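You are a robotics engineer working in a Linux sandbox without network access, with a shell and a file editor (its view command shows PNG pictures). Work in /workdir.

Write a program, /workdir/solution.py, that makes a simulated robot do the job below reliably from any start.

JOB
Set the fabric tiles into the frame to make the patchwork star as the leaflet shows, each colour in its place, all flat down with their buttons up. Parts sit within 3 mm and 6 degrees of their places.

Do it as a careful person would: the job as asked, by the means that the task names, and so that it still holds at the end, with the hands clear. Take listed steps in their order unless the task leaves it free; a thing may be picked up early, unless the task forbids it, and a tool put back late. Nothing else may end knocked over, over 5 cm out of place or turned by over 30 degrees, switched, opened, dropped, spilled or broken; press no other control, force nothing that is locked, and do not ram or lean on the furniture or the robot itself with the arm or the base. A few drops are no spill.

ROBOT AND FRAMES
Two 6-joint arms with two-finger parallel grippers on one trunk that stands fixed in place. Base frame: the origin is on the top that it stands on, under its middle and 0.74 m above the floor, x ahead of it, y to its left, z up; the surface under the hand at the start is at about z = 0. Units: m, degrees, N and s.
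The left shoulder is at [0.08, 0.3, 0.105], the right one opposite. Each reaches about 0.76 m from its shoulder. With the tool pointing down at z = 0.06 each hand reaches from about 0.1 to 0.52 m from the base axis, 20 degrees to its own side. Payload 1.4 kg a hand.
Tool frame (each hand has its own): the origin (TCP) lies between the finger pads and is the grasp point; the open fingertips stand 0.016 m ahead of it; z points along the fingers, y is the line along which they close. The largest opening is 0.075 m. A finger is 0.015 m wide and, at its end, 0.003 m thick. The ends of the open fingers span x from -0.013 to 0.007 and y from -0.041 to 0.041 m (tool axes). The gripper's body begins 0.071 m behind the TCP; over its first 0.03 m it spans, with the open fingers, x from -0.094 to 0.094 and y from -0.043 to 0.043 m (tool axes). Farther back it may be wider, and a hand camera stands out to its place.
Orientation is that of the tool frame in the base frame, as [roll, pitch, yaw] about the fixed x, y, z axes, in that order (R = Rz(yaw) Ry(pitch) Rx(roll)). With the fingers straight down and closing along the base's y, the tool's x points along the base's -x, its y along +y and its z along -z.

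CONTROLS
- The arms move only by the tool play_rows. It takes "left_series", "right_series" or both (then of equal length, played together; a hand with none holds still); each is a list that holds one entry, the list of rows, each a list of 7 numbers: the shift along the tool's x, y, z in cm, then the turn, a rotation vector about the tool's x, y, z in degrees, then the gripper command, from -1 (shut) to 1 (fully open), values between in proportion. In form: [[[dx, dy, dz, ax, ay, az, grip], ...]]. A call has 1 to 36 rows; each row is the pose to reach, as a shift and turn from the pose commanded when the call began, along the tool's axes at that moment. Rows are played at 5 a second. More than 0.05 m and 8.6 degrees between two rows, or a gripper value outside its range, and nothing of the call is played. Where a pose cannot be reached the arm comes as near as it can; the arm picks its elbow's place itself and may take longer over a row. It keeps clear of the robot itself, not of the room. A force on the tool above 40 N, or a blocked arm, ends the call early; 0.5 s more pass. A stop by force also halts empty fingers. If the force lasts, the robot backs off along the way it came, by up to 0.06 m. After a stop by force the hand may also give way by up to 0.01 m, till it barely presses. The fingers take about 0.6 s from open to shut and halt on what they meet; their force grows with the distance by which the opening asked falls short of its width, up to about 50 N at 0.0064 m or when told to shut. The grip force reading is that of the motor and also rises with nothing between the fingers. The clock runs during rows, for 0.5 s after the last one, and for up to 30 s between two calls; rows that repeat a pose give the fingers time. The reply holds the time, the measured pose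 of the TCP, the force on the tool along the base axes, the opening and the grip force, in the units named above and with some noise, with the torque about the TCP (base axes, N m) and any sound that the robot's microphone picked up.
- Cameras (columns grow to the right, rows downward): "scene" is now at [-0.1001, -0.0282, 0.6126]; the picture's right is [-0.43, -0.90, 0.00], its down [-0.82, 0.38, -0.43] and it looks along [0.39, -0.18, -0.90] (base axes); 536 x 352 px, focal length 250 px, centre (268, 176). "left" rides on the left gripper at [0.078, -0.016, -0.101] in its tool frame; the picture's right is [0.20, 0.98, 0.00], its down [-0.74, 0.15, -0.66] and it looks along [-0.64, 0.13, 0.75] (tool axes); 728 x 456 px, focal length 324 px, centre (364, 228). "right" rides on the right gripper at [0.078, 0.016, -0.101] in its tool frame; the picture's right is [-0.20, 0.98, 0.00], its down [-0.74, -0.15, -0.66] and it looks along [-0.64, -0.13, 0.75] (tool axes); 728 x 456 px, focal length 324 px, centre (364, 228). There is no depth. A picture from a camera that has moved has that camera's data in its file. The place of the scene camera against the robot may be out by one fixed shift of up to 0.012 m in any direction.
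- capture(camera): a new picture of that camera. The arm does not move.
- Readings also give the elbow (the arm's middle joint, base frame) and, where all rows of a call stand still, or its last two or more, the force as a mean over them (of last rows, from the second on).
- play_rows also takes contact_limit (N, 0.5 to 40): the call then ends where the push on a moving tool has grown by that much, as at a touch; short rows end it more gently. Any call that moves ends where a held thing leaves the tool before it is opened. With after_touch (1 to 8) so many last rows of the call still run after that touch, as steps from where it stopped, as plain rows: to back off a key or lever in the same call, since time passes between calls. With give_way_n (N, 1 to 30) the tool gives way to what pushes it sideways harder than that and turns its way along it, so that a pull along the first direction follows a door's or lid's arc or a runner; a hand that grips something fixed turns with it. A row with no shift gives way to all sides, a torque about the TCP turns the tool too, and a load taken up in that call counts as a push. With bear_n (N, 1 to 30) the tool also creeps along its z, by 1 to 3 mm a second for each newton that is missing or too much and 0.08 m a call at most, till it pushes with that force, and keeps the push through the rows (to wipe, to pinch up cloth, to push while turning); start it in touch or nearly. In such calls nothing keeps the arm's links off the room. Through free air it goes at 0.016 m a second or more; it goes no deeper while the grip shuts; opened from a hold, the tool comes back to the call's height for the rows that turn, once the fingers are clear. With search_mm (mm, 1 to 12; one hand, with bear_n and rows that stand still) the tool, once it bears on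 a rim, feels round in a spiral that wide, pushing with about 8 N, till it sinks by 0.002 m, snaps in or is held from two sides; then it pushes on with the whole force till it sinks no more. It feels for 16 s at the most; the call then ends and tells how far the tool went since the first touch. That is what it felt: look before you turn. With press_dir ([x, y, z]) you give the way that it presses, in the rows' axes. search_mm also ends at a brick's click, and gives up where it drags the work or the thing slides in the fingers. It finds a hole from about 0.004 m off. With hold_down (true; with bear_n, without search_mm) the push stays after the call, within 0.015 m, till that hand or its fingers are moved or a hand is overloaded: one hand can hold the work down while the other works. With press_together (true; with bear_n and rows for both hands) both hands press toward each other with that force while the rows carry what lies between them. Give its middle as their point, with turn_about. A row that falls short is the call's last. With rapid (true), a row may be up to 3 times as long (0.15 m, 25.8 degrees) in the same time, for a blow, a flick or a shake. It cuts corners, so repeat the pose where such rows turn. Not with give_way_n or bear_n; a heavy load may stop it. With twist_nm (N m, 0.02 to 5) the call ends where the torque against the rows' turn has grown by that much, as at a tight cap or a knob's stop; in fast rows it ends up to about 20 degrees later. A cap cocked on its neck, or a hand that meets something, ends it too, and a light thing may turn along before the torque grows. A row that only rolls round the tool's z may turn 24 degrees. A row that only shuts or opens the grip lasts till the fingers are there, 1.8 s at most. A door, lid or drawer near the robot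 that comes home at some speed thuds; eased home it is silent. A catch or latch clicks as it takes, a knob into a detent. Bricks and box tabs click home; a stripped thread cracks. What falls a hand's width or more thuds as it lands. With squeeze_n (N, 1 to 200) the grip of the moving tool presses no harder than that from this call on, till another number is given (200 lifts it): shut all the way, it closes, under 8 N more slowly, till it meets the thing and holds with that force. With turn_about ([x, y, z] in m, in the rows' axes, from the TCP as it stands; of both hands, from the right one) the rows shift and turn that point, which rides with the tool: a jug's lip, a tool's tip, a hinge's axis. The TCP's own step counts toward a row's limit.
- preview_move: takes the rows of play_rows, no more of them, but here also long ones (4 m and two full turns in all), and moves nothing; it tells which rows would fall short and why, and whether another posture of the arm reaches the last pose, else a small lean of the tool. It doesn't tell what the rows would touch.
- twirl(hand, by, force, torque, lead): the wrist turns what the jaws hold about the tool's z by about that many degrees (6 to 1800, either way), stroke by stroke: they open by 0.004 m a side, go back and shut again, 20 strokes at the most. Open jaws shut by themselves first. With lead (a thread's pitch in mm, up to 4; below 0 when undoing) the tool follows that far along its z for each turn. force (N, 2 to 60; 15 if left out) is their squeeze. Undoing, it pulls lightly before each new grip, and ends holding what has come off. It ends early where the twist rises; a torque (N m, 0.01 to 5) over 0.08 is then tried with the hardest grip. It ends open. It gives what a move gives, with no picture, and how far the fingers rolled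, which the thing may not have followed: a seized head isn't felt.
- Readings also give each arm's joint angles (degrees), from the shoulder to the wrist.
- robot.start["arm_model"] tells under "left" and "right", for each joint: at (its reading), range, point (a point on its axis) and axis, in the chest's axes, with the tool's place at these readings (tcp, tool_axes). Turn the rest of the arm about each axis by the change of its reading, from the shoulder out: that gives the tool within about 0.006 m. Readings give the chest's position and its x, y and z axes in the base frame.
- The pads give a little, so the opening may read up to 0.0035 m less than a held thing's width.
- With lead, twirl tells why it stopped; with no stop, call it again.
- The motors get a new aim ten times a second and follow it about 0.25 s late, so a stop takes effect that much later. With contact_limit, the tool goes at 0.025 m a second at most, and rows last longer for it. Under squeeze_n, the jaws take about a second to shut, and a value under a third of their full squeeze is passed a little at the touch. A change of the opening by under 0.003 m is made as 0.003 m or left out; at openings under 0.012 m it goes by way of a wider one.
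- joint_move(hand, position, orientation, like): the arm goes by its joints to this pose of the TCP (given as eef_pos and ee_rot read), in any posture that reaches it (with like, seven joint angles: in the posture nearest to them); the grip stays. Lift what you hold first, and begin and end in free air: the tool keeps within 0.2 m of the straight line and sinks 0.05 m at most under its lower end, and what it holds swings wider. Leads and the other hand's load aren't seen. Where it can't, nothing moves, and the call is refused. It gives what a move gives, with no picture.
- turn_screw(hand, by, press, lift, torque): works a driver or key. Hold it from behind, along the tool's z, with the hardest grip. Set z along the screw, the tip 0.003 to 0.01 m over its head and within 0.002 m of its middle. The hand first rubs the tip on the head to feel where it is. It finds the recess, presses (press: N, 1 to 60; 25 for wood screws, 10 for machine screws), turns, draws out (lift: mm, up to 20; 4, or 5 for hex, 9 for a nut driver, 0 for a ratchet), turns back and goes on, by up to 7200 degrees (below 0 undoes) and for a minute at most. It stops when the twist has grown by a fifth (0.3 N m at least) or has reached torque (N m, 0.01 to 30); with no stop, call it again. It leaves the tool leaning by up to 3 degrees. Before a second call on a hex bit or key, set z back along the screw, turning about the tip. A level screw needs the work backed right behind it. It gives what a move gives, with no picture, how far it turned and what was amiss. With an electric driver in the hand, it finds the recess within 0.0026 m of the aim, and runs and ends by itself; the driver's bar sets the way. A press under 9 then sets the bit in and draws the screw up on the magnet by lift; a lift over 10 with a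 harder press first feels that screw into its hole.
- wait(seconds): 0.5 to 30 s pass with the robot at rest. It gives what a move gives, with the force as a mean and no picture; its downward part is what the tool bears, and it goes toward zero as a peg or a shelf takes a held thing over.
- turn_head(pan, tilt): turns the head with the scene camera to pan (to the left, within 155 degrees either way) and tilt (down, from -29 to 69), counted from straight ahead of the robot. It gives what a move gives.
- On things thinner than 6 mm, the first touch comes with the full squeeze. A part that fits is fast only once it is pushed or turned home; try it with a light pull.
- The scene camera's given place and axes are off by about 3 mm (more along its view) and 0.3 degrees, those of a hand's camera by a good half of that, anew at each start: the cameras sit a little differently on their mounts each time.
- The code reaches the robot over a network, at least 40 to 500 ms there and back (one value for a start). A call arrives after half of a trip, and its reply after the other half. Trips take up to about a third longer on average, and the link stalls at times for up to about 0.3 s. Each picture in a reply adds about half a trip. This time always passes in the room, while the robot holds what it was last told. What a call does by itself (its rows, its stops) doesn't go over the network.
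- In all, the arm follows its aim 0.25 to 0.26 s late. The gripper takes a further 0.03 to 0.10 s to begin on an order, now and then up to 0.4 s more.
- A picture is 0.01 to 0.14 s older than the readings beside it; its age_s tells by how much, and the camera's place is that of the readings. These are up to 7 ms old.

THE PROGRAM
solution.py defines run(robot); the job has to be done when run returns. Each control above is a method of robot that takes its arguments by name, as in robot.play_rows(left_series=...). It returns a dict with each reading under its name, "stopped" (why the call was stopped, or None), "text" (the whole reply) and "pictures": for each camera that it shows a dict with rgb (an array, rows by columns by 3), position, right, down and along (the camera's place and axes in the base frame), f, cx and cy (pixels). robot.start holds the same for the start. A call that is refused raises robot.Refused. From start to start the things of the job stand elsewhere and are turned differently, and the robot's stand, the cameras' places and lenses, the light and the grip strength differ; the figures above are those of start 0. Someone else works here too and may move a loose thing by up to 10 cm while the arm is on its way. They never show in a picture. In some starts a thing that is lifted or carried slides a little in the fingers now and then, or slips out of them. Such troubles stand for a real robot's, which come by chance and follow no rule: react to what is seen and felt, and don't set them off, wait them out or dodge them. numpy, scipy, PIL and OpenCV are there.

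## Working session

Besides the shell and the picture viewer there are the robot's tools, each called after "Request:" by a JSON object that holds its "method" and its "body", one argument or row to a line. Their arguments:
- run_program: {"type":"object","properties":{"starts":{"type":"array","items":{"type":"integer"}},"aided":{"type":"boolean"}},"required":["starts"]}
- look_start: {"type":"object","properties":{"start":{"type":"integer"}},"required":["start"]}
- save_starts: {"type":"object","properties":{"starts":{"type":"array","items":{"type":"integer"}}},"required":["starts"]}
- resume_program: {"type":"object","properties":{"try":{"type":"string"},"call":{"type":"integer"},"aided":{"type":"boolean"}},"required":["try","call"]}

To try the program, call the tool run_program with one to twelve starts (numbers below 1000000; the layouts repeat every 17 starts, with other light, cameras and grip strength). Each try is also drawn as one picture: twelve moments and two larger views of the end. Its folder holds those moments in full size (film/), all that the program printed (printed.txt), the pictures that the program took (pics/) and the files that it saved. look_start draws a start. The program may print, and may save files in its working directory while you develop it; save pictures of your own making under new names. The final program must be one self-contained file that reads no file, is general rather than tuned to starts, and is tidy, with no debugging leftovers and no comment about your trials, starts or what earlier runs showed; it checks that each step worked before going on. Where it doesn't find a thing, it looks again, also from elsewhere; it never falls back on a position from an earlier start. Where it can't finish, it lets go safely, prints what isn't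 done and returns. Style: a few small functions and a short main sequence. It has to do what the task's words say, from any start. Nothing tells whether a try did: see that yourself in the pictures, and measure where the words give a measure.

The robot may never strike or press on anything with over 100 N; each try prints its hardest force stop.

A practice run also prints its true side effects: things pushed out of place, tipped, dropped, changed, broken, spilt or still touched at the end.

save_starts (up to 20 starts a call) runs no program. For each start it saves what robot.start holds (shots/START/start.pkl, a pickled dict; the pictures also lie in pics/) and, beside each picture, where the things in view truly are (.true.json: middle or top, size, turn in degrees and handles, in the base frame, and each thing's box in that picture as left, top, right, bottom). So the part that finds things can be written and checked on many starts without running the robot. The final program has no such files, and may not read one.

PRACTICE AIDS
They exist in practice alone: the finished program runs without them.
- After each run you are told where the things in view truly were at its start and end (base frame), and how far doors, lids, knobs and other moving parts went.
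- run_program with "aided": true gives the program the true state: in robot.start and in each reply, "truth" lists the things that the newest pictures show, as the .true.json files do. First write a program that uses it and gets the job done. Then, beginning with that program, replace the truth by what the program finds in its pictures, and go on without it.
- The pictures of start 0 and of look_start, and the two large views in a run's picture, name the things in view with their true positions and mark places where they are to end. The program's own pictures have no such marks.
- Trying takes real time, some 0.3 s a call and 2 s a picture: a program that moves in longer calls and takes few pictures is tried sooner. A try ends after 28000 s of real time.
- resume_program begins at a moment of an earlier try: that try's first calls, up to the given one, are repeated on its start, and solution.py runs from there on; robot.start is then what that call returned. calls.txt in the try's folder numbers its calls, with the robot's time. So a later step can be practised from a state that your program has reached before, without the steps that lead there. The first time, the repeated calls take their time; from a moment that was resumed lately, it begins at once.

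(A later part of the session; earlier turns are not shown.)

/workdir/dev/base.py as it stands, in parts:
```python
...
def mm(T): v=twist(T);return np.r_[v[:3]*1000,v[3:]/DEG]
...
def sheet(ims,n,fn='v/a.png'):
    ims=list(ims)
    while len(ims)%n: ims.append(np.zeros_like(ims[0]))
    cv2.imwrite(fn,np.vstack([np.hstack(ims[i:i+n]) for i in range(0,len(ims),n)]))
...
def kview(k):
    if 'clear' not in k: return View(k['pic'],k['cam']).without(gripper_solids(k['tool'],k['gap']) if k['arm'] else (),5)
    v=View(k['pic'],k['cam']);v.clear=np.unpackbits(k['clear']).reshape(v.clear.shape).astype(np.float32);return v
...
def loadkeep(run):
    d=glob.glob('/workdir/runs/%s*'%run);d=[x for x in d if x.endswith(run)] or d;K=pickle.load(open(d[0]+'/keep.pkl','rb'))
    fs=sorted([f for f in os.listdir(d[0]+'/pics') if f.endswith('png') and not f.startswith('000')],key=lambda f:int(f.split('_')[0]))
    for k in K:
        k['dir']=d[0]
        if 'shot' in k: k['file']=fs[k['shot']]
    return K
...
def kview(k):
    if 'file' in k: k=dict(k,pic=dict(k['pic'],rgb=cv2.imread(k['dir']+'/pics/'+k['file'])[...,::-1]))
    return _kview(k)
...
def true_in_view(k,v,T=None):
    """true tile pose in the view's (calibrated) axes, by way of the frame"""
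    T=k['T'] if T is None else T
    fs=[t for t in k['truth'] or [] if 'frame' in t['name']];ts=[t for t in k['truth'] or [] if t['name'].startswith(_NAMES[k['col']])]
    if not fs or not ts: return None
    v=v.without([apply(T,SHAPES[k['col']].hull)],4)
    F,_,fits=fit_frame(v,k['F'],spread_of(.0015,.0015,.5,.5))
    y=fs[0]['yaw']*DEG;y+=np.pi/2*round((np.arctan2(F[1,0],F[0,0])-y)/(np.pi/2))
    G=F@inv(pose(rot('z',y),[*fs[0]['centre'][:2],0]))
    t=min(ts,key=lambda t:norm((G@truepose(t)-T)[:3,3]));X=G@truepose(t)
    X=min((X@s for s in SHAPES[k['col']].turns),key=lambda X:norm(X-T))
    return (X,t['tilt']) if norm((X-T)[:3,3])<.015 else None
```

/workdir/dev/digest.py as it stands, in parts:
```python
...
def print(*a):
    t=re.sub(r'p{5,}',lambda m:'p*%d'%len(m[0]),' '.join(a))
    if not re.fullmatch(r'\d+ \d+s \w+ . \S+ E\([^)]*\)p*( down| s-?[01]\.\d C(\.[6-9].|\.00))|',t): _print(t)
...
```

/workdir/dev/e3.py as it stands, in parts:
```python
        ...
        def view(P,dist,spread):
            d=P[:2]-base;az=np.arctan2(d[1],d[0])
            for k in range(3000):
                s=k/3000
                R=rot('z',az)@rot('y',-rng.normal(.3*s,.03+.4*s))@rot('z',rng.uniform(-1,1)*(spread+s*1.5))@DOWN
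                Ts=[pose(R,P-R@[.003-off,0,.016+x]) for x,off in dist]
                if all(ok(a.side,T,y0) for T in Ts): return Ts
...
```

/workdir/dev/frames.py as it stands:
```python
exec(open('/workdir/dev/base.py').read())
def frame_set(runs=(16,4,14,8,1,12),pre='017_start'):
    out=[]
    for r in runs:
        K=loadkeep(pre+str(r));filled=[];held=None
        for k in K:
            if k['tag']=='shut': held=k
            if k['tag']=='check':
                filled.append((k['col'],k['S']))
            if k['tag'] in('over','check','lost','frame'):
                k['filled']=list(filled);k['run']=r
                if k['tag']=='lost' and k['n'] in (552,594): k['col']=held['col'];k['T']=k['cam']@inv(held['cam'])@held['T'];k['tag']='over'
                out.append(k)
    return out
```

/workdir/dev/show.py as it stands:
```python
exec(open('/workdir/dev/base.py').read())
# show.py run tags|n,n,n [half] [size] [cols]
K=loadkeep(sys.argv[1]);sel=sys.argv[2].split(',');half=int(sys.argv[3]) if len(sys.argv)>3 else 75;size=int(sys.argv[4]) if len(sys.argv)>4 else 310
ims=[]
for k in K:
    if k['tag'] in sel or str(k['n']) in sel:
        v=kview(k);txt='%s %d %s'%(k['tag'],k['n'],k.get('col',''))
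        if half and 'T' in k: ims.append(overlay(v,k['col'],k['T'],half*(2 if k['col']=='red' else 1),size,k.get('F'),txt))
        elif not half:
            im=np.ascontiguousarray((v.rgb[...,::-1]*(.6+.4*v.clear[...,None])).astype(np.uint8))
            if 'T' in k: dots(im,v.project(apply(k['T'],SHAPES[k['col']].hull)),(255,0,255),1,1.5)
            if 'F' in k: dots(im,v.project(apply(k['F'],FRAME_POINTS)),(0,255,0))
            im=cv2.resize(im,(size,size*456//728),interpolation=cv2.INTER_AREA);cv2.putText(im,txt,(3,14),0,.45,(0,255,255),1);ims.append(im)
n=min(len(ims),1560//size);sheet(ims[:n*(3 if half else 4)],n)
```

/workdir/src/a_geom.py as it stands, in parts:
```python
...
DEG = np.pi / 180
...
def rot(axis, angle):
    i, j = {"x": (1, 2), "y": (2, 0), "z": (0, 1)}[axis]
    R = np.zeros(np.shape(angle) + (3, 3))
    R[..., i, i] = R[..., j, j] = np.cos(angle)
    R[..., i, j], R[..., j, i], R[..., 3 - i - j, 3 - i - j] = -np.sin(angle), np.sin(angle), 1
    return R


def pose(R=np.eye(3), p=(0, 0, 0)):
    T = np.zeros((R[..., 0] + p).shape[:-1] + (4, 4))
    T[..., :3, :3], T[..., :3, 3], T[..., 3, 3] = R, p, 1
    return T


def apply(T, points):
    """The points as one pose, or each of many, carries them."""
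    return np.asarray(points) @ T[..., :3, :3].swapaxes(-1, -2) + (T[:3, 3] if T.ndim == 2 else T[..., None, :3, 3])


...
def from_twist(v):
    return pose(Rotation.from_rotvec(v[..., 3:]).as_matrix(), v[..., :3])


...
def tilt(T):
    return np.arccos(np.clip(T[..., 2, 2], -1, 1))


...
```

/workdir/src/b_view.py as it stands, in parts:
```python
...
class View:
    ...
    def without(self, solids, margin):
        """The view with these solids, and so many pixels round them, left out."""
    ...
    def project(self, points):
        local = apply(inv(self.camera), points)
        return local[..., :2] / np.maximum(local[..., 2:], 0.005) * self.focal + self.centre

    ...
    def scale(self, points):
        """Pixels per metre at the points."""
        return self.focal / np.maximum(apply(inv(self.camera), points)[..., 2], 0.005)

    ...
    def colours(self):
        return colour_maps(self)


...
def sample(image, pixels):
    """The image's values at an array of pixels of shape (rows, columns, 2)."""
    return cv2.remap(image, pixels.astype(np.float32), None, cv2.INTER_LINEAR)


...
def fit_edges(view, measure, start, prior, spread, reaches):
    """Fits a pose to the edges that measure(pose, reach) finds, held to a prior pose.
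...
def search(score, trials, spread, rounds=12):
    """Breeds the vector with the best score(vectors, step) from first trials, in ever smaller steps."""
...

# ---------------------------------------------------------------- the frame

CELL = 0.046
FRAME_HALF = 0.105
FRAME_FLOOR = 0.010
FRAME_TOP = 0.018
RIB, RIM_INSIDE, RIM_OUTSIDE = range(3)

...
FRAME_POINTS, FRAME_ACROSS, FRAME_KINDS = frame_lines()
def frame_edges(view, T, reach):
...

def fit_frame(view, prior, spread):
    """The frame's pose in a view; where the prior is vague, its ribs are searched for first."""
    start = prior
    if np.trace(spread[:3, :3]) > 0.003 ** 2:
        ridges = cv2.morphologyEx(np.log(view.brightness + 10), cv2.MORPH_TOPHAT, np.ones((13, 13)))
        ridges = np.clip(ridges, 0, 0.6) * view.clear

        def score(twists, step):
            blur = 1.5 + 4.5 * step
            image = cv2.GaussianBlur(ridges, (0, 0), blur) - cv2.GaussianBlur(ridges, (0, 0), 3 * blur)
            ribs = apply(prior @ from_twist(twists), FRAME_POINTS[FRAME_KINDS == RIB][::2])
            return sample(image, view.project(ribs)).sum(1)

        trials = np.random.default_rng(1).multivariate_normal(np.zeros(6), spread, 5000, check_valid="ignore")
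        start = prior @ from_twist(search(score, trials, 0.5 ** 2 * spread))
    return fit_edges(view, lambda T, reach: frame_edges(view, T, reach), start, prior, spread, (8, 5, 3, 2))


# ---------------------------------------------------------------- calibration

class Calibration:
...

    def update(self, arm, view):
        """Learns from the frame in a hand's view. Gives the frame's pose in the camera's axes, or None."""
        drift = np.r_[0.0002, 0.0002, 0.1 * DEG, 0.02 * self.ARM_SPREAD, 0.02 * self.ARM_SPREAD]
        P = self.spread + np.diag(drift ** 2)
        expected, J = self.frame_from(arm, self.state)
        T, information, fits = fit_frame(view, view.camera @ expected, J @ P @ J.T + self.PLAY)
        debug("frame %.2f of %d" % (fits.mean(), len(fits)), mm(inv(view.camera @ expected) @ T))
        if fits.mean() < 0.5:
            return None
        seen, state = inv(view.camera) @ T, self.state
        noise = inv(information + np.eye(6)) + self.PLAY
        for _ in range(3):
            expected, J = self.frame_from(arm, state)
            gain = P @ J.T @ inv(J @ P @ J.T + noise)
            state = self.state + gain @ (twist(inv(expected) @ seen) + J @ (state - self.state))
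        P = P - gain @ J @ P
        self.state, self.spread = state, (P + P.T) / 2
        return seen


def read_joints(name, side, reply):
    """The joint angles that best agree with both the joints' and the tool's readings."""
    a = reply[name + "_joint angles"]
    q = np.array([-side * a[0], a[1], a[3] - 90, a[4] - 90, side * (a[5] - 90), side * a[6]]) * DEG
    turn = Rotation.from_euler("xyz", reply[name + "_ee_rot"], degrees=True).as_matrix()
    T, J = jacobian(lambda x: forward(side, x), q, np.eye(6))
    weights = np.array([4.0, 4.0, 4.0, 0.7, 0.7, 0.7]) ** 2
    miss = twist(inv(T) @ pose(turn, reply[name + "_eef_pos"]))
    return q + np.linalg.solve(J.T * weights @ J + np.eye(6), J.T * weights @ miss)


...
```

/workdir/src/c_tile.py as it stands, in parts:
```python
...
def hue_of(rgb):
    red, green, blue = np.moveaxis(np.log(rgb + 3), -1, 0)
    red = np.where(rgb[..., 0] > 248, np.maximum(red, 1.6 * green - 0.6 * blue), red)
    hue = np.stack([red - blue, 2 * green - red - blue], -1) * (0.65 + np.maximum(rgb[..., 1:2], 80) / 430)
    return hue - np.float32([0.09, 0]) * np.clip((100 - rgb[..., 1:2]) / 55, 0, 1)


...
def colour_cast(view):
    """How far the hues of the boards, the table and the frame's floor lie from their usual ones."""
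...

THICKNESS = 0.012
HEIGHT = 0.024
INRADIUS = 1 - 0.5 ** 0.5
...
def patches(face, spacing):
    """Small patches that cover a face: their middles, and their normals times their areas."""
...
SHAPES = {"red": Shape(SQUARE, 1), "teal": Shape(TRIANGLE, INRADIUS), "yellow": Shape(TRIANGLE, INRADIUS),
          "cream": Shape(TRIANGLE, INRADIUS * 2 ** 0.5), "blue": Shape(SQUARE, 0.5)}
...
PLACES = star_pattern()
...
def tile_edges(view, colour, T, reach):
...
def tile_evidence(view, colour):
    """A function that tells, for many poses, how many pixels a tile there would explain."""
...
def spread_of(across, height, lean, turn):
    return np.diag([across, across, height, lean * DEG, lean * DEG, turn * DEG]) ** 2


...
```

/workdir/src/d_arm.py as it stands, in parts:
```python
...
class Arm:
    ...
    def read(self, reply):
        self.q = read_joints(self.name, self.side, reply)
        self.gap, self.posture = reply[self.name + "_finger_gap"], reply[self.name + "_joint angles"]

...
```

View /workdir/v/a.png

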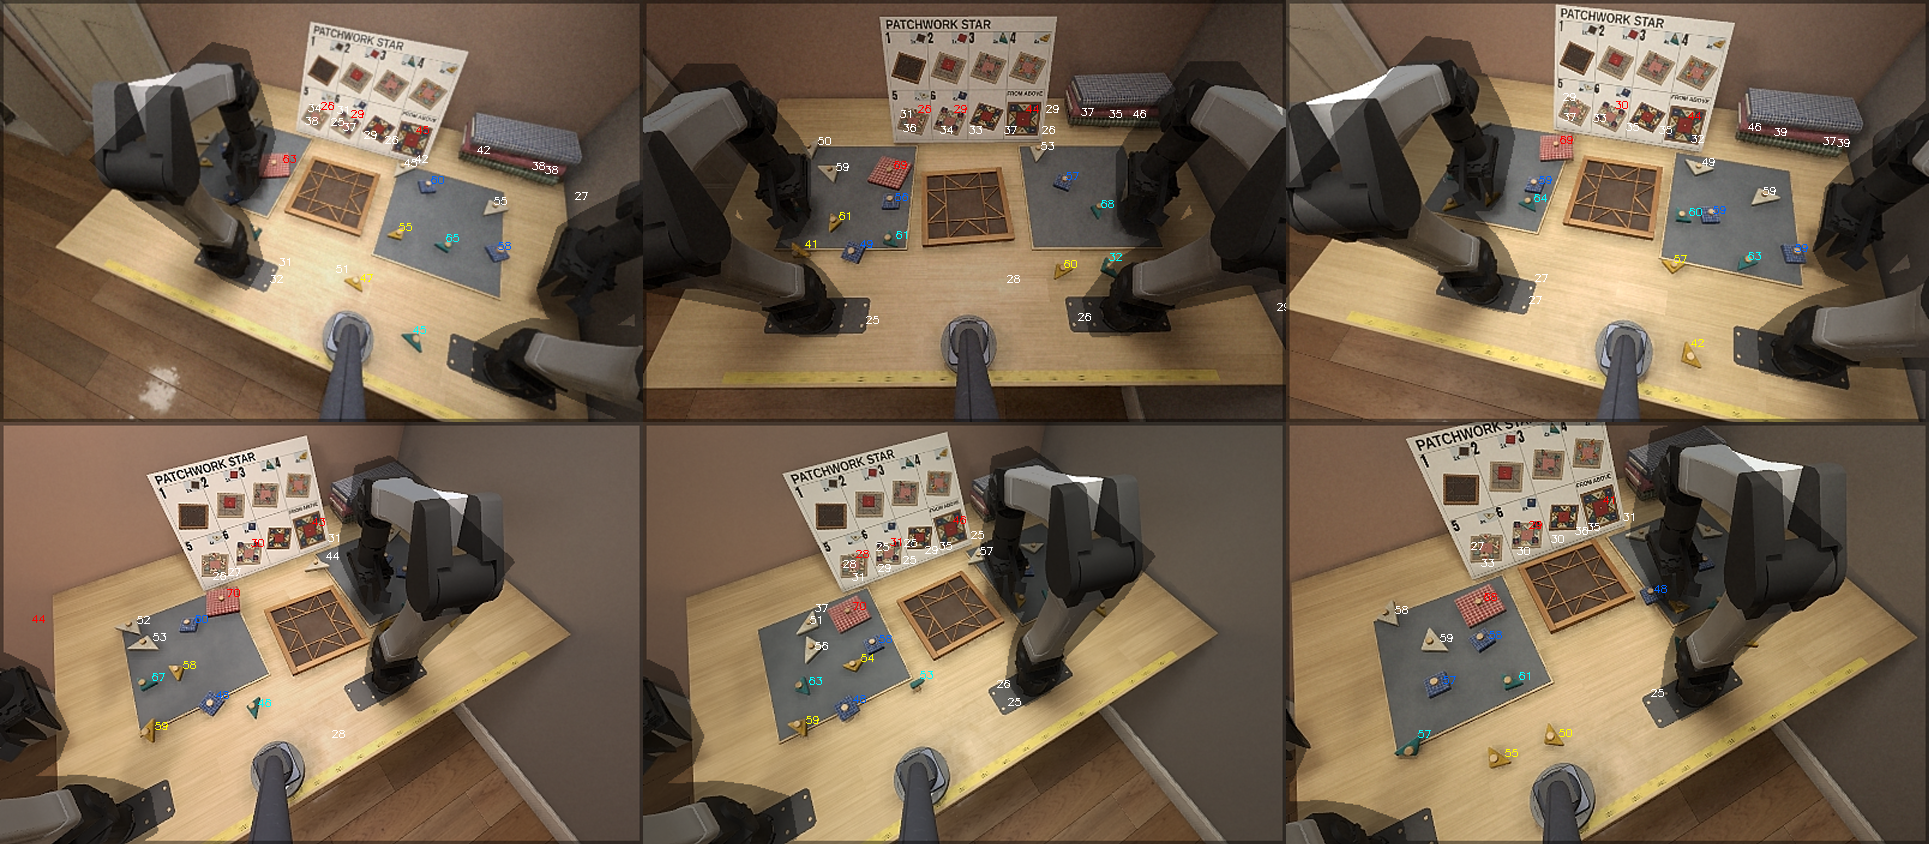

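```bash
cd /workdir && rm -rf src_017 && cp -r src src_017 && python3 - <<'E'
b=open('src/b_view.py').read();a=open('src/a_geom.py').read();c=open('src/c_tile.py').read()
i=b.index('# ---------------------------------------------------------------- the frame');j=b.index('def read_joints')
frame,rest=b[i:j],b[j:]
open('src/b_view.py','w').write(b[:i]);open('src/a_geom.py','w').write(a+rest)
consts='''CELL = 0.046
FRAME_HALF = 0.105
FRAME_FLOOR = 0.010
FRAME_TOP = 0.018
'''
frame=frame.replace(consts,'').replace('- the frame\n','- seeing the frame\n')
c=c.replace('THICKNESS = 0.012\n',consts+'THICKNESS = 0.012\n')
i=frame.index('def fit_frame');j=frame.index('# ---------------------------------------------------------------- calibration')
frame=frame[:i]+'''def seated_edges(view, T, reach, colour, place):
    """The edges of a tile that lies in the frame, as far as they stand above its ribs."""
    points, normals, found, weights = tile_edges(view, colour, T @ place, reach)
    above = points[:, 2] > THICKNESS - 0.0015
    return apply(place, points[above]), normals[above], found[above], 0.1 * weights[above]


def search_frame(view, seated, prior, spread):
    """The frame's rough pose, from its ribs and the colours of the tiles in it."""
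    ridges = cv2.morphologyEx(np.log(view.brightness + 10), cv2.MORPH_TOPHAT, np.ones((13, 13)))
    layers = [(np.clip(ridges, 0, 0.6), FRAME_POINTS[FRAME_KINDS == RIB][::2])]
    for colour in dict(seated):
        top = SHAPES[colour].patches[SHAPES[colour].patches[:, 5] > 0, :3][::3]
        layers.append((0.3 * view.colours[colour], np.vstack([apply(T, top) for its, T in seated if its == colour])))

    def score(twists, step):
        blur, poses, total = 1.5 + 4.5 * step, prior @ from_twist(twists), 0
        for image, points in layers:
            image = cv2.GaussianBlur(image * view.clear, (0, 0), blur) - cv2.blur(image * view.clear, (int(10 * blur),) * 2)
            total = total + sample(image, view.project(apply(poses, points))).sum(1)
        return total

    trials = np.random.default_rng(1).multivariate_normal(np.zeros(6), spread, 5000, check_valid="ignore")
    return prior @ from_twist(search(score, trials, 0.5 ** 2 * spread))


def fit_frame(view, seated, prior, spread):
    """The frame's pose in a view. seated lists the colours and places of the tiles in it."""
    start = search_frame(view, seated, prior, spread) if np.trace(spread[:3, :3]) > 0.003 ** 2 else prior
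    bare = view.without([apply(start @ place, SHAPES[colour].plateau) for colour, place in seated], 1)

    def edges(T, reach):
        parts = [frame_edges(bare, T, reach)] + [seated_edges(view, T, reach, *tile) for tile in seated]
        return map(np.concatenate, zip(*parts))

    return fit_edges(view, edges, start, prior, spread, (8, 5, 3, 2))


'''+frame[j:]
frame=frame.replace('def update(self, arm, view):','def update(self, arm, view, seated):').replace('fit_frame(view, view.camera @ expected','fit_frame(view, seated, view.camera @ expected')
open('src/c_tile.py','w').write(c);open('src/cc_frame.py','w').write(frame)
E
sed -i "s/F,_,fits=fit_frame(v,k\['F'\]/F,_,fits=fit_frame(v,[],k['F']/" dev/base.py
OMP_NUM_THREADS=1 timeout 550 python3 - <<'E'
exec(open('/workdir/dev/frames.py').read())
rng=np.random.default_rng(0)
for k in frame_set((16,4))[::6]+[k for k in frame_set((16,4)) if k['n'] in (552,594)][::2]:
    if k['n']>620: continue
    v=kview(k);F=k['F'];v.colours
    if k['tag']=='over': v=v.without([apply(k['T'],SHAPES[k['col']].hull)],4)
    t=time.time()
    T,inf,fits=fit_frame(v,k['filled'],F,spread_of(.001,.001,.3,.3) if k['tag']!='lost' else spread_of(.01,.001,.3,2.5));t1=time.time()-t
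    G=T@from_twist(rng.normal(size=6)*[.01,.01,0,0,0,2.5*DEG])
    T2,_,f2=fit_frame(v,k['filled'],G,spread_of(.01,.001,.3,2.5));t2=time.time()-t-t1
    T3,_,f3=fit_frame(v,k['filled'],T@pose(p=rot('z',rng.random()*6.3)[0]*rng.uniform(.015,.1)),spread_of(.001,.001,.3,.3))
    print(k['run'],k['n'],k['tag'],len(k['filled']),'%.2f/%d'%(fits.mean(),len(fits)),mm(inv(F)@T)[[0,1,2,5]].round(1),'vague %.2f %.1f'%(f2.mean(),norm(mm(inv(T)@T2))),'moved %.2f'%f3.mean(),'t %.2f %.2f'%(t1,t2))
E
```

```text
16 10 frame 0 0.14/269 [ 0.2 -1.5  0.9  0.4] vague 0.84 15.1 moved 0.12 t 0.01 0.11
16 30 frame 0 0.96/328 [-1.4 -0.2  0.7 -0. ] vague 0.96 0.0 moved 0.32 t 0.01 0.07
16 63 check 1 0.88/256 [-0.2  0.3 -0.5  0.1] vague 0.88 0.0 moved 0.19 t 0.02 0.13
16 112 check 3 0.75/221 [-0.5 -1.2  0.   0. ] vague 0.76 0.1 moved 0.31 t 0.02 0.17
16 173 check 5 0.77/309 [ 0.3  0.6 -0.2  0.2] vague 0.78 0.1 moved 0.19 t 0.03 0.20
16 233 check 7 0.80/395 [-0.9  0.5 -0.7  0. ] vague 0.80 0.1 moved 0.18 t 0.04 0.26
16 291 check 9 0.67/363 [-0.1 -0.4  0.1  0.1] vague 0.68 0.2 moved 0.21 t 0.05 0.28
16 380 check 11 0.67/257 [0.7 0.  0.4 0.1] vague 0.66 1.6 moved 0.22 t 0.05 0.33
16 465 check 13 0.74/596 [-0.4  0.1 -0.6  0.1] vague 0.73 0.1 moved 0.22 t 0.07 0.44
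16 512 check 15 0.69/570 [-0.7  0.1  0.2  0.1] vague 0.66 0.2 moved 0.25 t 0.08 0.43
16 552 over 16 0.65/386 [-1.  -0.3  1.7 -0.3] vague 0.51 1.1 moved 0.17 t 0.07 0.44
4 27 frame 0 0.34/308 [-1.4 -3.  -0.2 -0. ] vague 0.98 9.2 moved 0.06 t 0.01 0.07
4 61 over 0 0.99/216 [-0.3 -0.2 -0.1 -0.1] vague 0.99 0.0 moved 0.21 t 0.01 0.08
4 97 check 2 0.86/216 [-0.1 -0.4 -0.2 -0. ] vague 0.86 0.0 moved 0.43 t 0.02 0.16
4 152 check 4 0.76/271 [ 0.1 -0.5  0.  -0. ] vague 0.77 0.1 moved 0.21 t 0.03 0.18
4 242 over 5 0.81/273 [ 0.  -0.3 -0.1  0. ] vague 0.81 0.0 moved 0.14 t 0.03 0.21
4 297 over 7 0.73/358 [-0.6 -0.1 -0.4  0. ] vague 0.71 0.1 moved 0.18 t 0.04 0.26
4 344 over 9 0.77/382 [ 0.3 -0.2  0.1 -0.2] vague 0.77 0.1 moved 0.13 t 0.05 0.29
4 394 over 11 0.75/240 [-0.4  0.1  0.7  0. ] vague 0.73 0.5 moved 0.11 t 0.05 0.33
4 515 over 13 0.80/257 [-0.3 -0.   0.2 -0. ] vague 0.81 0.1 moved 0.17 t 0.06 0.33
4 567 over 15 0.68/339 [-0.5  1.1  2.6 -0. ] vague 0.67 0.4 moved 0.21 t 0.07 0.44
4 615 frame 16 0.81/423 [-0.4  0.2  0.5  0. ] vague 0.80 0.2 moved 0.14 t 0.08 0.49
16 552 over 16 0.66/384 [-1.  -0.2  1.7 -0.3] vague 0.42 1.5 moved 0.20 t 0.07 0.46
4 594 over 16 0.69/522 [-0.7  0.1  0.8  0. ] vague 0.63 0.4 moved 0.16 t 0.08 0.48
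```

```bash
cd /workdir && OMP_NUM_THREADS=1 timeout 550 python3 - <<'E'
exec(open('/workdir/dev/frames.py').read())
R=[]
for k in frame_set():
    if k['tag']!='over' or 'S' not in k or not k['filled']: continue
    v=kview(k);F=k['F'];v.colours
    v=v.without([apply(k['T'],SHAPES[k['col']].hull)],4)
    T,inf,fits=fit_frame(v,k['filled'],F,spread_of(.001,.001,.3,.3))
    T0,_,f0=fit_frame(v.without([apply(F@S,SHAPES[c].plateau) for c,S in k['filled']],0),[],F,spread_of(.001,.001,.3,.3))
    d=k['tool'][:3,:3].T@((T-T0)@k['S'])[:3,3]*1000
    R.append((len(k['filled']),fits.mean(),f0.mean(),*d))
R=np.array(R)
for a,b in ((1,4),(5,8),(9,12),(13,14),(15,17)):
    r=R[(R[:,0]>=a)&(R[:,0]<=b)];print(a,b,len(r),'min share',r[:,1:3].min(0),'mean d',r[:,3:].mean(0),'sd',r[:,3:].std(0),'max',abs(r[:,3:]).max(0))
E
```

```text
1 4 50 min share [0.71 0.81] mean d [ 0.01 -0.   -0.03] sd [0.07 0.07 0.1 ] max [0.22 0.32 0.33]
5 8 54 min share [0.62 0.76] mean d [ 0.07  0.02 -0.08] sd [0.14 0.09 0.14] max [0.6  0.52 0.57]
9 12 58 min share [0.58 0.66] mean d [ 0.06  0.03 -0.06] sd [0.14 0.1  0.1 ] max [0.71 0.32 0.32]
13 14 21 min share [0.57 0.64] mean d [-0.02 -0.02 -0.16] sd [0.17 0.19 0.25] max [0.4  0.56 0.62]
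15 17 33 min share [0.62 0.43] mean d [ 0.15 -0.01 -0.25] sd [0.21 0.26 0.37] max [0.83 0.73 0.96]
```

```bash
cd /workdir && sed -i 's/if fits.mean() < 0.5:/if fits.mean() < 0.45:/' src/cc_frame.py && OMP_NUM_THREADS=1 timeout 550 python3 - <<'E'
exec(open('/workdir/dev/base.py').read())
R=[]
for r in (1,4,16,12,8,14):
    for k in loadkeep('017_start%d'%r):
        if k['tag'] in('over','shut') and tilt(k['T'])<.5:
            v=kview(k);sh=SHAPES[k['col']]
            face=sh.patches[:,5].clip(0).sum()*v.scale(k['T'][:3,3])**2
            R.append((tile_evidence(v,k['col'])(k['T'][None])[0]/face,r,k))
R.sort(key=lambda x:x[0]);print([(round(float(c),2),k['col'][0],k['tag'][0]) for c,r,k in R[:40]]);ims=[];seen=[]
for cv,r,k in R:
    if any(r==a and abs(k['n']-b)<5 for a,b in seen): continue
    seen.append((r,k['n']))
    v=kview(k);c=v.project(k['T'][:3,3]);half=70;size=195;z=size/(2*half)
    M=np.array([[z,0,(half-c[0])*z],[0,z,(half-c[1])*z]])
    im=cv2.warpAffine(v.rgb[...,::-1].astype(np.uint8),M,(size,size));pm=cv2.warpAffine((v.colours[k['col']]*255).astype(np.uint8),M,(size,size))
    cv2.putText(im,'%d %d %s %.2f'%(r,k['n'],k['tag'],cv),(3,14),0,.45,(0,255,255),1)
    ims+=[im,np.dstack([pm]*3)]
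    P=SHAPES[k['col']].patches;px=v.project(apply(k['T'],P[(P[:,5]>0)&(norm(P[:,:2],axis=1)>.008),:3]*[.85,.85,1]));px=px[sample(v.clear,px[None])[0]>.9]
    rgb=np.median(sample(cv2.GaussianBlur(v.rgb,(0,0),.8),px[None])[0],0);print(r,k['n'],k['col'],rgb,hue_of(rgb[None])[0]-colour_cast(v),colour_cast(v))
    if len(ims)>=24: break
sheet(ims,8)
E
```

```text
[(0.02, 'c', 'o'), (0.03, 'c', 's'), (0.06, 'c', 'o'), (0.06, 'c', 'o'), (0.06, 'y', 's'), (0.07, 'c', 'o'), (0.07, 'c', 's'), (0.07, 'y', 'o'), (0.08, 'y', 'o'), (0.08, 'c', 'o'), (0.1, 't', 's'), (0.1, 'c', 'o'), (0.1, 'y', 'o'), (0.1, 't', 'o'), (0.11, 't', 'o'), (0.11, 't', 'o'), (0.11, 't', 'o'), (0.11, 't', 'o'), (0.11, 't', 'o'), (0.11, 't', 'o'), (0.11, 't', 'o'), (0.11, 't', 'o'), (0.11, 't', 'o'), (0.11, 'y', 's'), (0.12, 't', 'o'), (0.12, 'y', 'o'), (0.12, 't', 'o'), (0.12, 'y', 'o'), (0.12, 'y', 'o'), (0.14, 't', 'o'), (0.15, 't', 's'), (0.15, 'c', 'o'), (0.16, 'y', 's'), (0.16, 'c', 'o'), (0.18, 'c', 'o'), (0.19, 'y', 's'), (0.2, 't', 's'), (0.21, 'y', 'o'), (0.21, 'y', 'o'), (0.21, 'y', 's')]
12 1810 cream [100.62  81.07  58.39] [0.39 0.08] [0.02 0.01]
1 1285 cream [117.21 104.97  84.66] [0.41 0.07] [-0.12  0.02]
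1 1156 cream [96.22 84.69 67.44] [0.36 0.07] [-0.1   0.01]
12 1963 cream [107.95  90.27  68.98] [0.37 0.08] [-0.02 -0.  ]
14 341 yellow [78.63 58.52 30.27] [0.74 0.25] [-0.05  0.03]
1 1228 cream [94.38 83.05 64.91] [0.4  0.09] [-0.12  0.  ]
12 1987 cream [130.28 111.74  88.07] [0.38 0.05] [-0.03  0.02]
14 373 yellow [71.28 51.49 21.15] [0.9 0.4] [-0.04  0.02]
1 1260 cream [96.88 85.93 69.12] [0.38 0.08] [-0.13  0.  ]
14 232 teal [52.79 70.36 54.18] [0.   0.39] [-0.07  0.05]
8 1015 cream [68.53 61.54 47.27] [0.3  0.08] [-0.07  0.04]
4 297 yellow [177.43 140.79  45.9 ] [1.24 0.82] [0.04 0.01]
```

View /workdir/v/a.png

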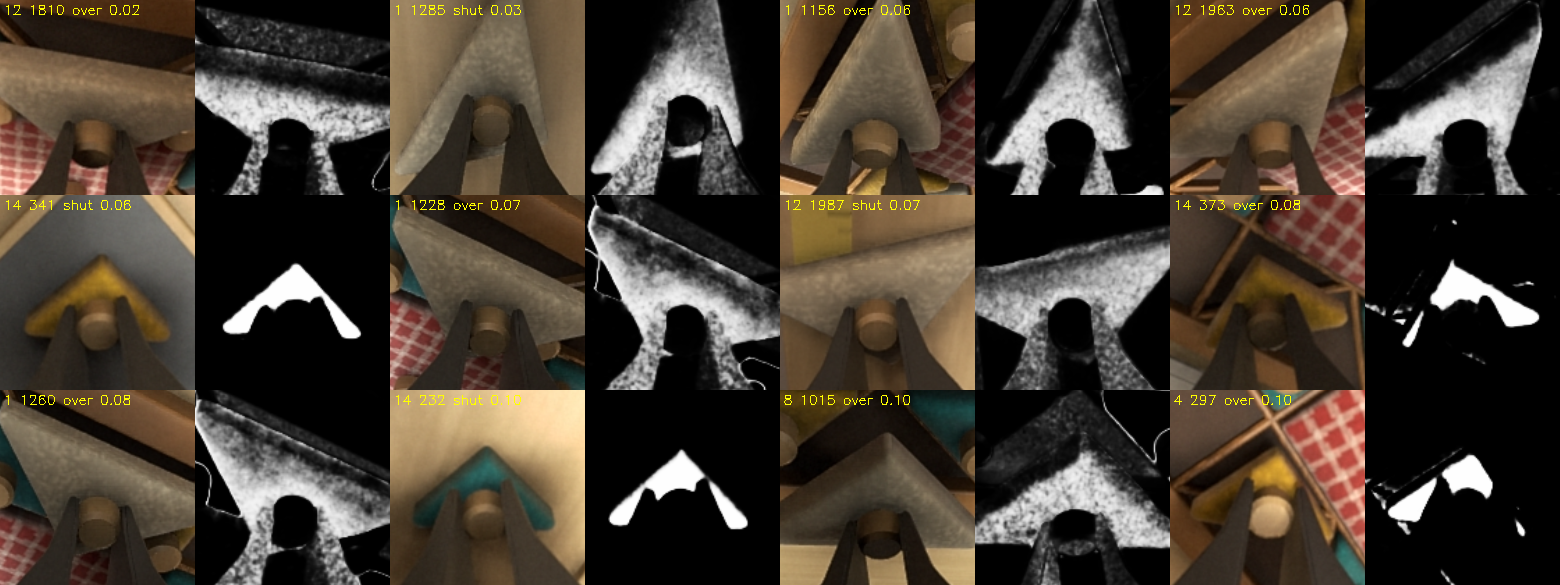

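```bash
cd /workdir && cat > dev/held.py <<'E'
exec(open('/workdir/dev/frames.py').read())
# builds dev/H.pkl: picks with the true pose in the tool's axes
def build(runs,pre):
    out=[]
    for r in runs:
        K=loadkeep(pre+str(r));filled=[];cur=None
        for k in K:
            if k['tag']=='check': filled.append((k['col'],k['S']))
            if k['tag']=='shut': cur=dict(run=pre+str(r),shut=k,over=[],X=[]);out.append(cur)
            if k['tag']=='over' and len(cur['over'])<2:
                v=kview(k);w=v.without([apply(k['F']@S,SHAPES[c].plateau) for c,S in filled],0);t=true_in_view(k,w)
                cur['over'].append(k)
                if t: cur['X'].append(inv(k['tool'])@t[0])
    return [c for c in out if c['X']]
if __name__=='__main__':
    H=build((1,4,16,12,8,14),'017_start');pickle.dump(H,open('dev/H.pkl','wb'))
    for c in PLACES:
        E=np.array([[mm(inv(h['X'][0])@inv(k['tool'])@k['T'])[5],*((inv(k['tool'])@k['T']-h['X'][0])[:3,3]*1000)] for h in H for k in (h['shut'],h['over'][-1]) if k['col']==c])
        print(c,len(E)//2,'shut',E[::2].mean(0),E[::2].std(0),'over',E[1::2].mean(0),E[1::2].std(0),abs(E).max(0))
E
OMP_NUM_THREADS=1 timeout 550 python3 dev/held.py; python3 dev/digest.py '017_start12' '017_start1' '017_start8'| grep -E "cream|blue|##" | cut -c1-150 | head -40;  OMP_NUM_THREADS=1 python3 dev/show.py 017_start16 303,306,319,322 90 380
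```

```text
red 6 shut [-0.18 -1.21 -0.42 -1.25] [0.56 1.28 0.54 0.89] over [-0.1  -0.84 -0.4  -1.35] [0.41 1.71 0.62 1.04] [1.13 3.26 1.47 3.39]
teal 23 shut [ 0.2  -0.55  0.02 -0.67] [0.93 0.95 0.47 0.57] over [ 0.05 -0.49  0.   -0.59] [0.65 0.79 0.37 0.55] [2.08 3.27 0.9  1.99]
yellow 20 shut [-0.28 -0.95 -0.04 -0.49] [0.99 1.5  0.6  0.65] over [-0.27 -0.61 -0.02 -0.07] [0.9  0.7  0.44 1.15] [2.19 5.09 1.27 3.32]
cream 30 shut [-0.11 -1.07 -0.01 -0.43] [0.62 1.35 0.66 0.76] over [-0.05 -0.96  0.08 -0.43] [0.51 1.41 0.61 0.73] [1.49 7.94 1.65 2.6 ]
blue 16 shut [-0.07 -0.24 -0.05 -0.26] [0.93 0.72 0.62 0.58] over [ 0.   -0.24 -0.06 -0.32] [0.47 0.67 0.54 0.54] [2.98 1.27 1.66 1.72]
## /workdir/runs/017_start12
1791 2050s cream l 0.41,0.18 E(35 .78 1|39 .82 1) T1810:the tile isn't in the hand as it was down
1942 2313s cream r 0.,-0.1
1945 2318s cream r 0.08,-0.2
1948 2322s cream r 0.48,-0.59 E(59 .98 1) T1963:the tile isn't in the hand as it was down
1977 2378s cream r -0.02,-0.64 E(29 .90 2)
## /workdir/runs/017_start1
1140 1643s cream l 0.11,0.08
1143 1646s cream l 0.47,-0. E(35 .91 1) T1156:the tile isn't in the hand as it was down
1170 1697s cream l -0.02,0.64 E(42 .96 2) s-7.7 s-7.7 s-8.0 C.70
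1209 1766s cream l 0.26,0.15 E(29 .88 16|30 .88 16) T1228:the tile isn't in the hand as it was down
1242 1826s cream l -0.02,0.64 E(32 .96 3) T1260:the tile isn't in the hand as it was down
1296 1931s cream r 0.5,-0.03
1301 1942s cream r 0.6,-0.19 E(0 .24 3|1 .33 26|1 .33 158)
1313 1956s cream r 0.59,-0.38 E(0 .22 3|1 .42 27|6 .44 111)
1325 1975s cream r 0.59,-0.35 E(-1 .23 4|-1 .29 18|7 .40 146)
1334 1991s cream l 0.03,0.21
1342 2012s cream l 0.07,0.21
1345 2014s cream r 0.59,-0.26
1353 2027s cream r 0.03,-0.37p*20 E(-5 .15 2|-2 .25 29|0 .32 115)
1522 2286s blue l 0.22,0.4 E(37 .84 1) s-4.6 s-7.5 s-3.4 C.70
## /workdir/runs/017_start8
1072 1499s cream l 0.48,0.11
1077 1507s cream r 0.07,-0.2
1082 1519s cream r 0.02,-0.2
1085 1522s cream r 0.47,-0.42
1088 1529s cream r 0.05,-0.41
1091 1534s cream r 0.05,-0.28p*9 X1106:the arm would meet the robot's body; short by T1106:a pose was out of reach X1108:the arm would meet the robot'
1111 1555s cream r 0.05,-0.28p*5 E(0 .11 2|0 .06 34|0 .20 117)
1128 1574s cream r 0.14,-0.36
1131 1586s cream l 0.07,0.31 E(-1 .24 6|0 .24 15|0 .26 105)
1142 1602s cream l -0.01,0.34p*5 E(-3 .17 2|-1 .21 23|0 .23 159)
1160 1636s cream r 0.36,-0.29
1165 1652s cream r 0.57,-0.71 E(0 .32 0|4 .51 19|3 .45 159)
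```

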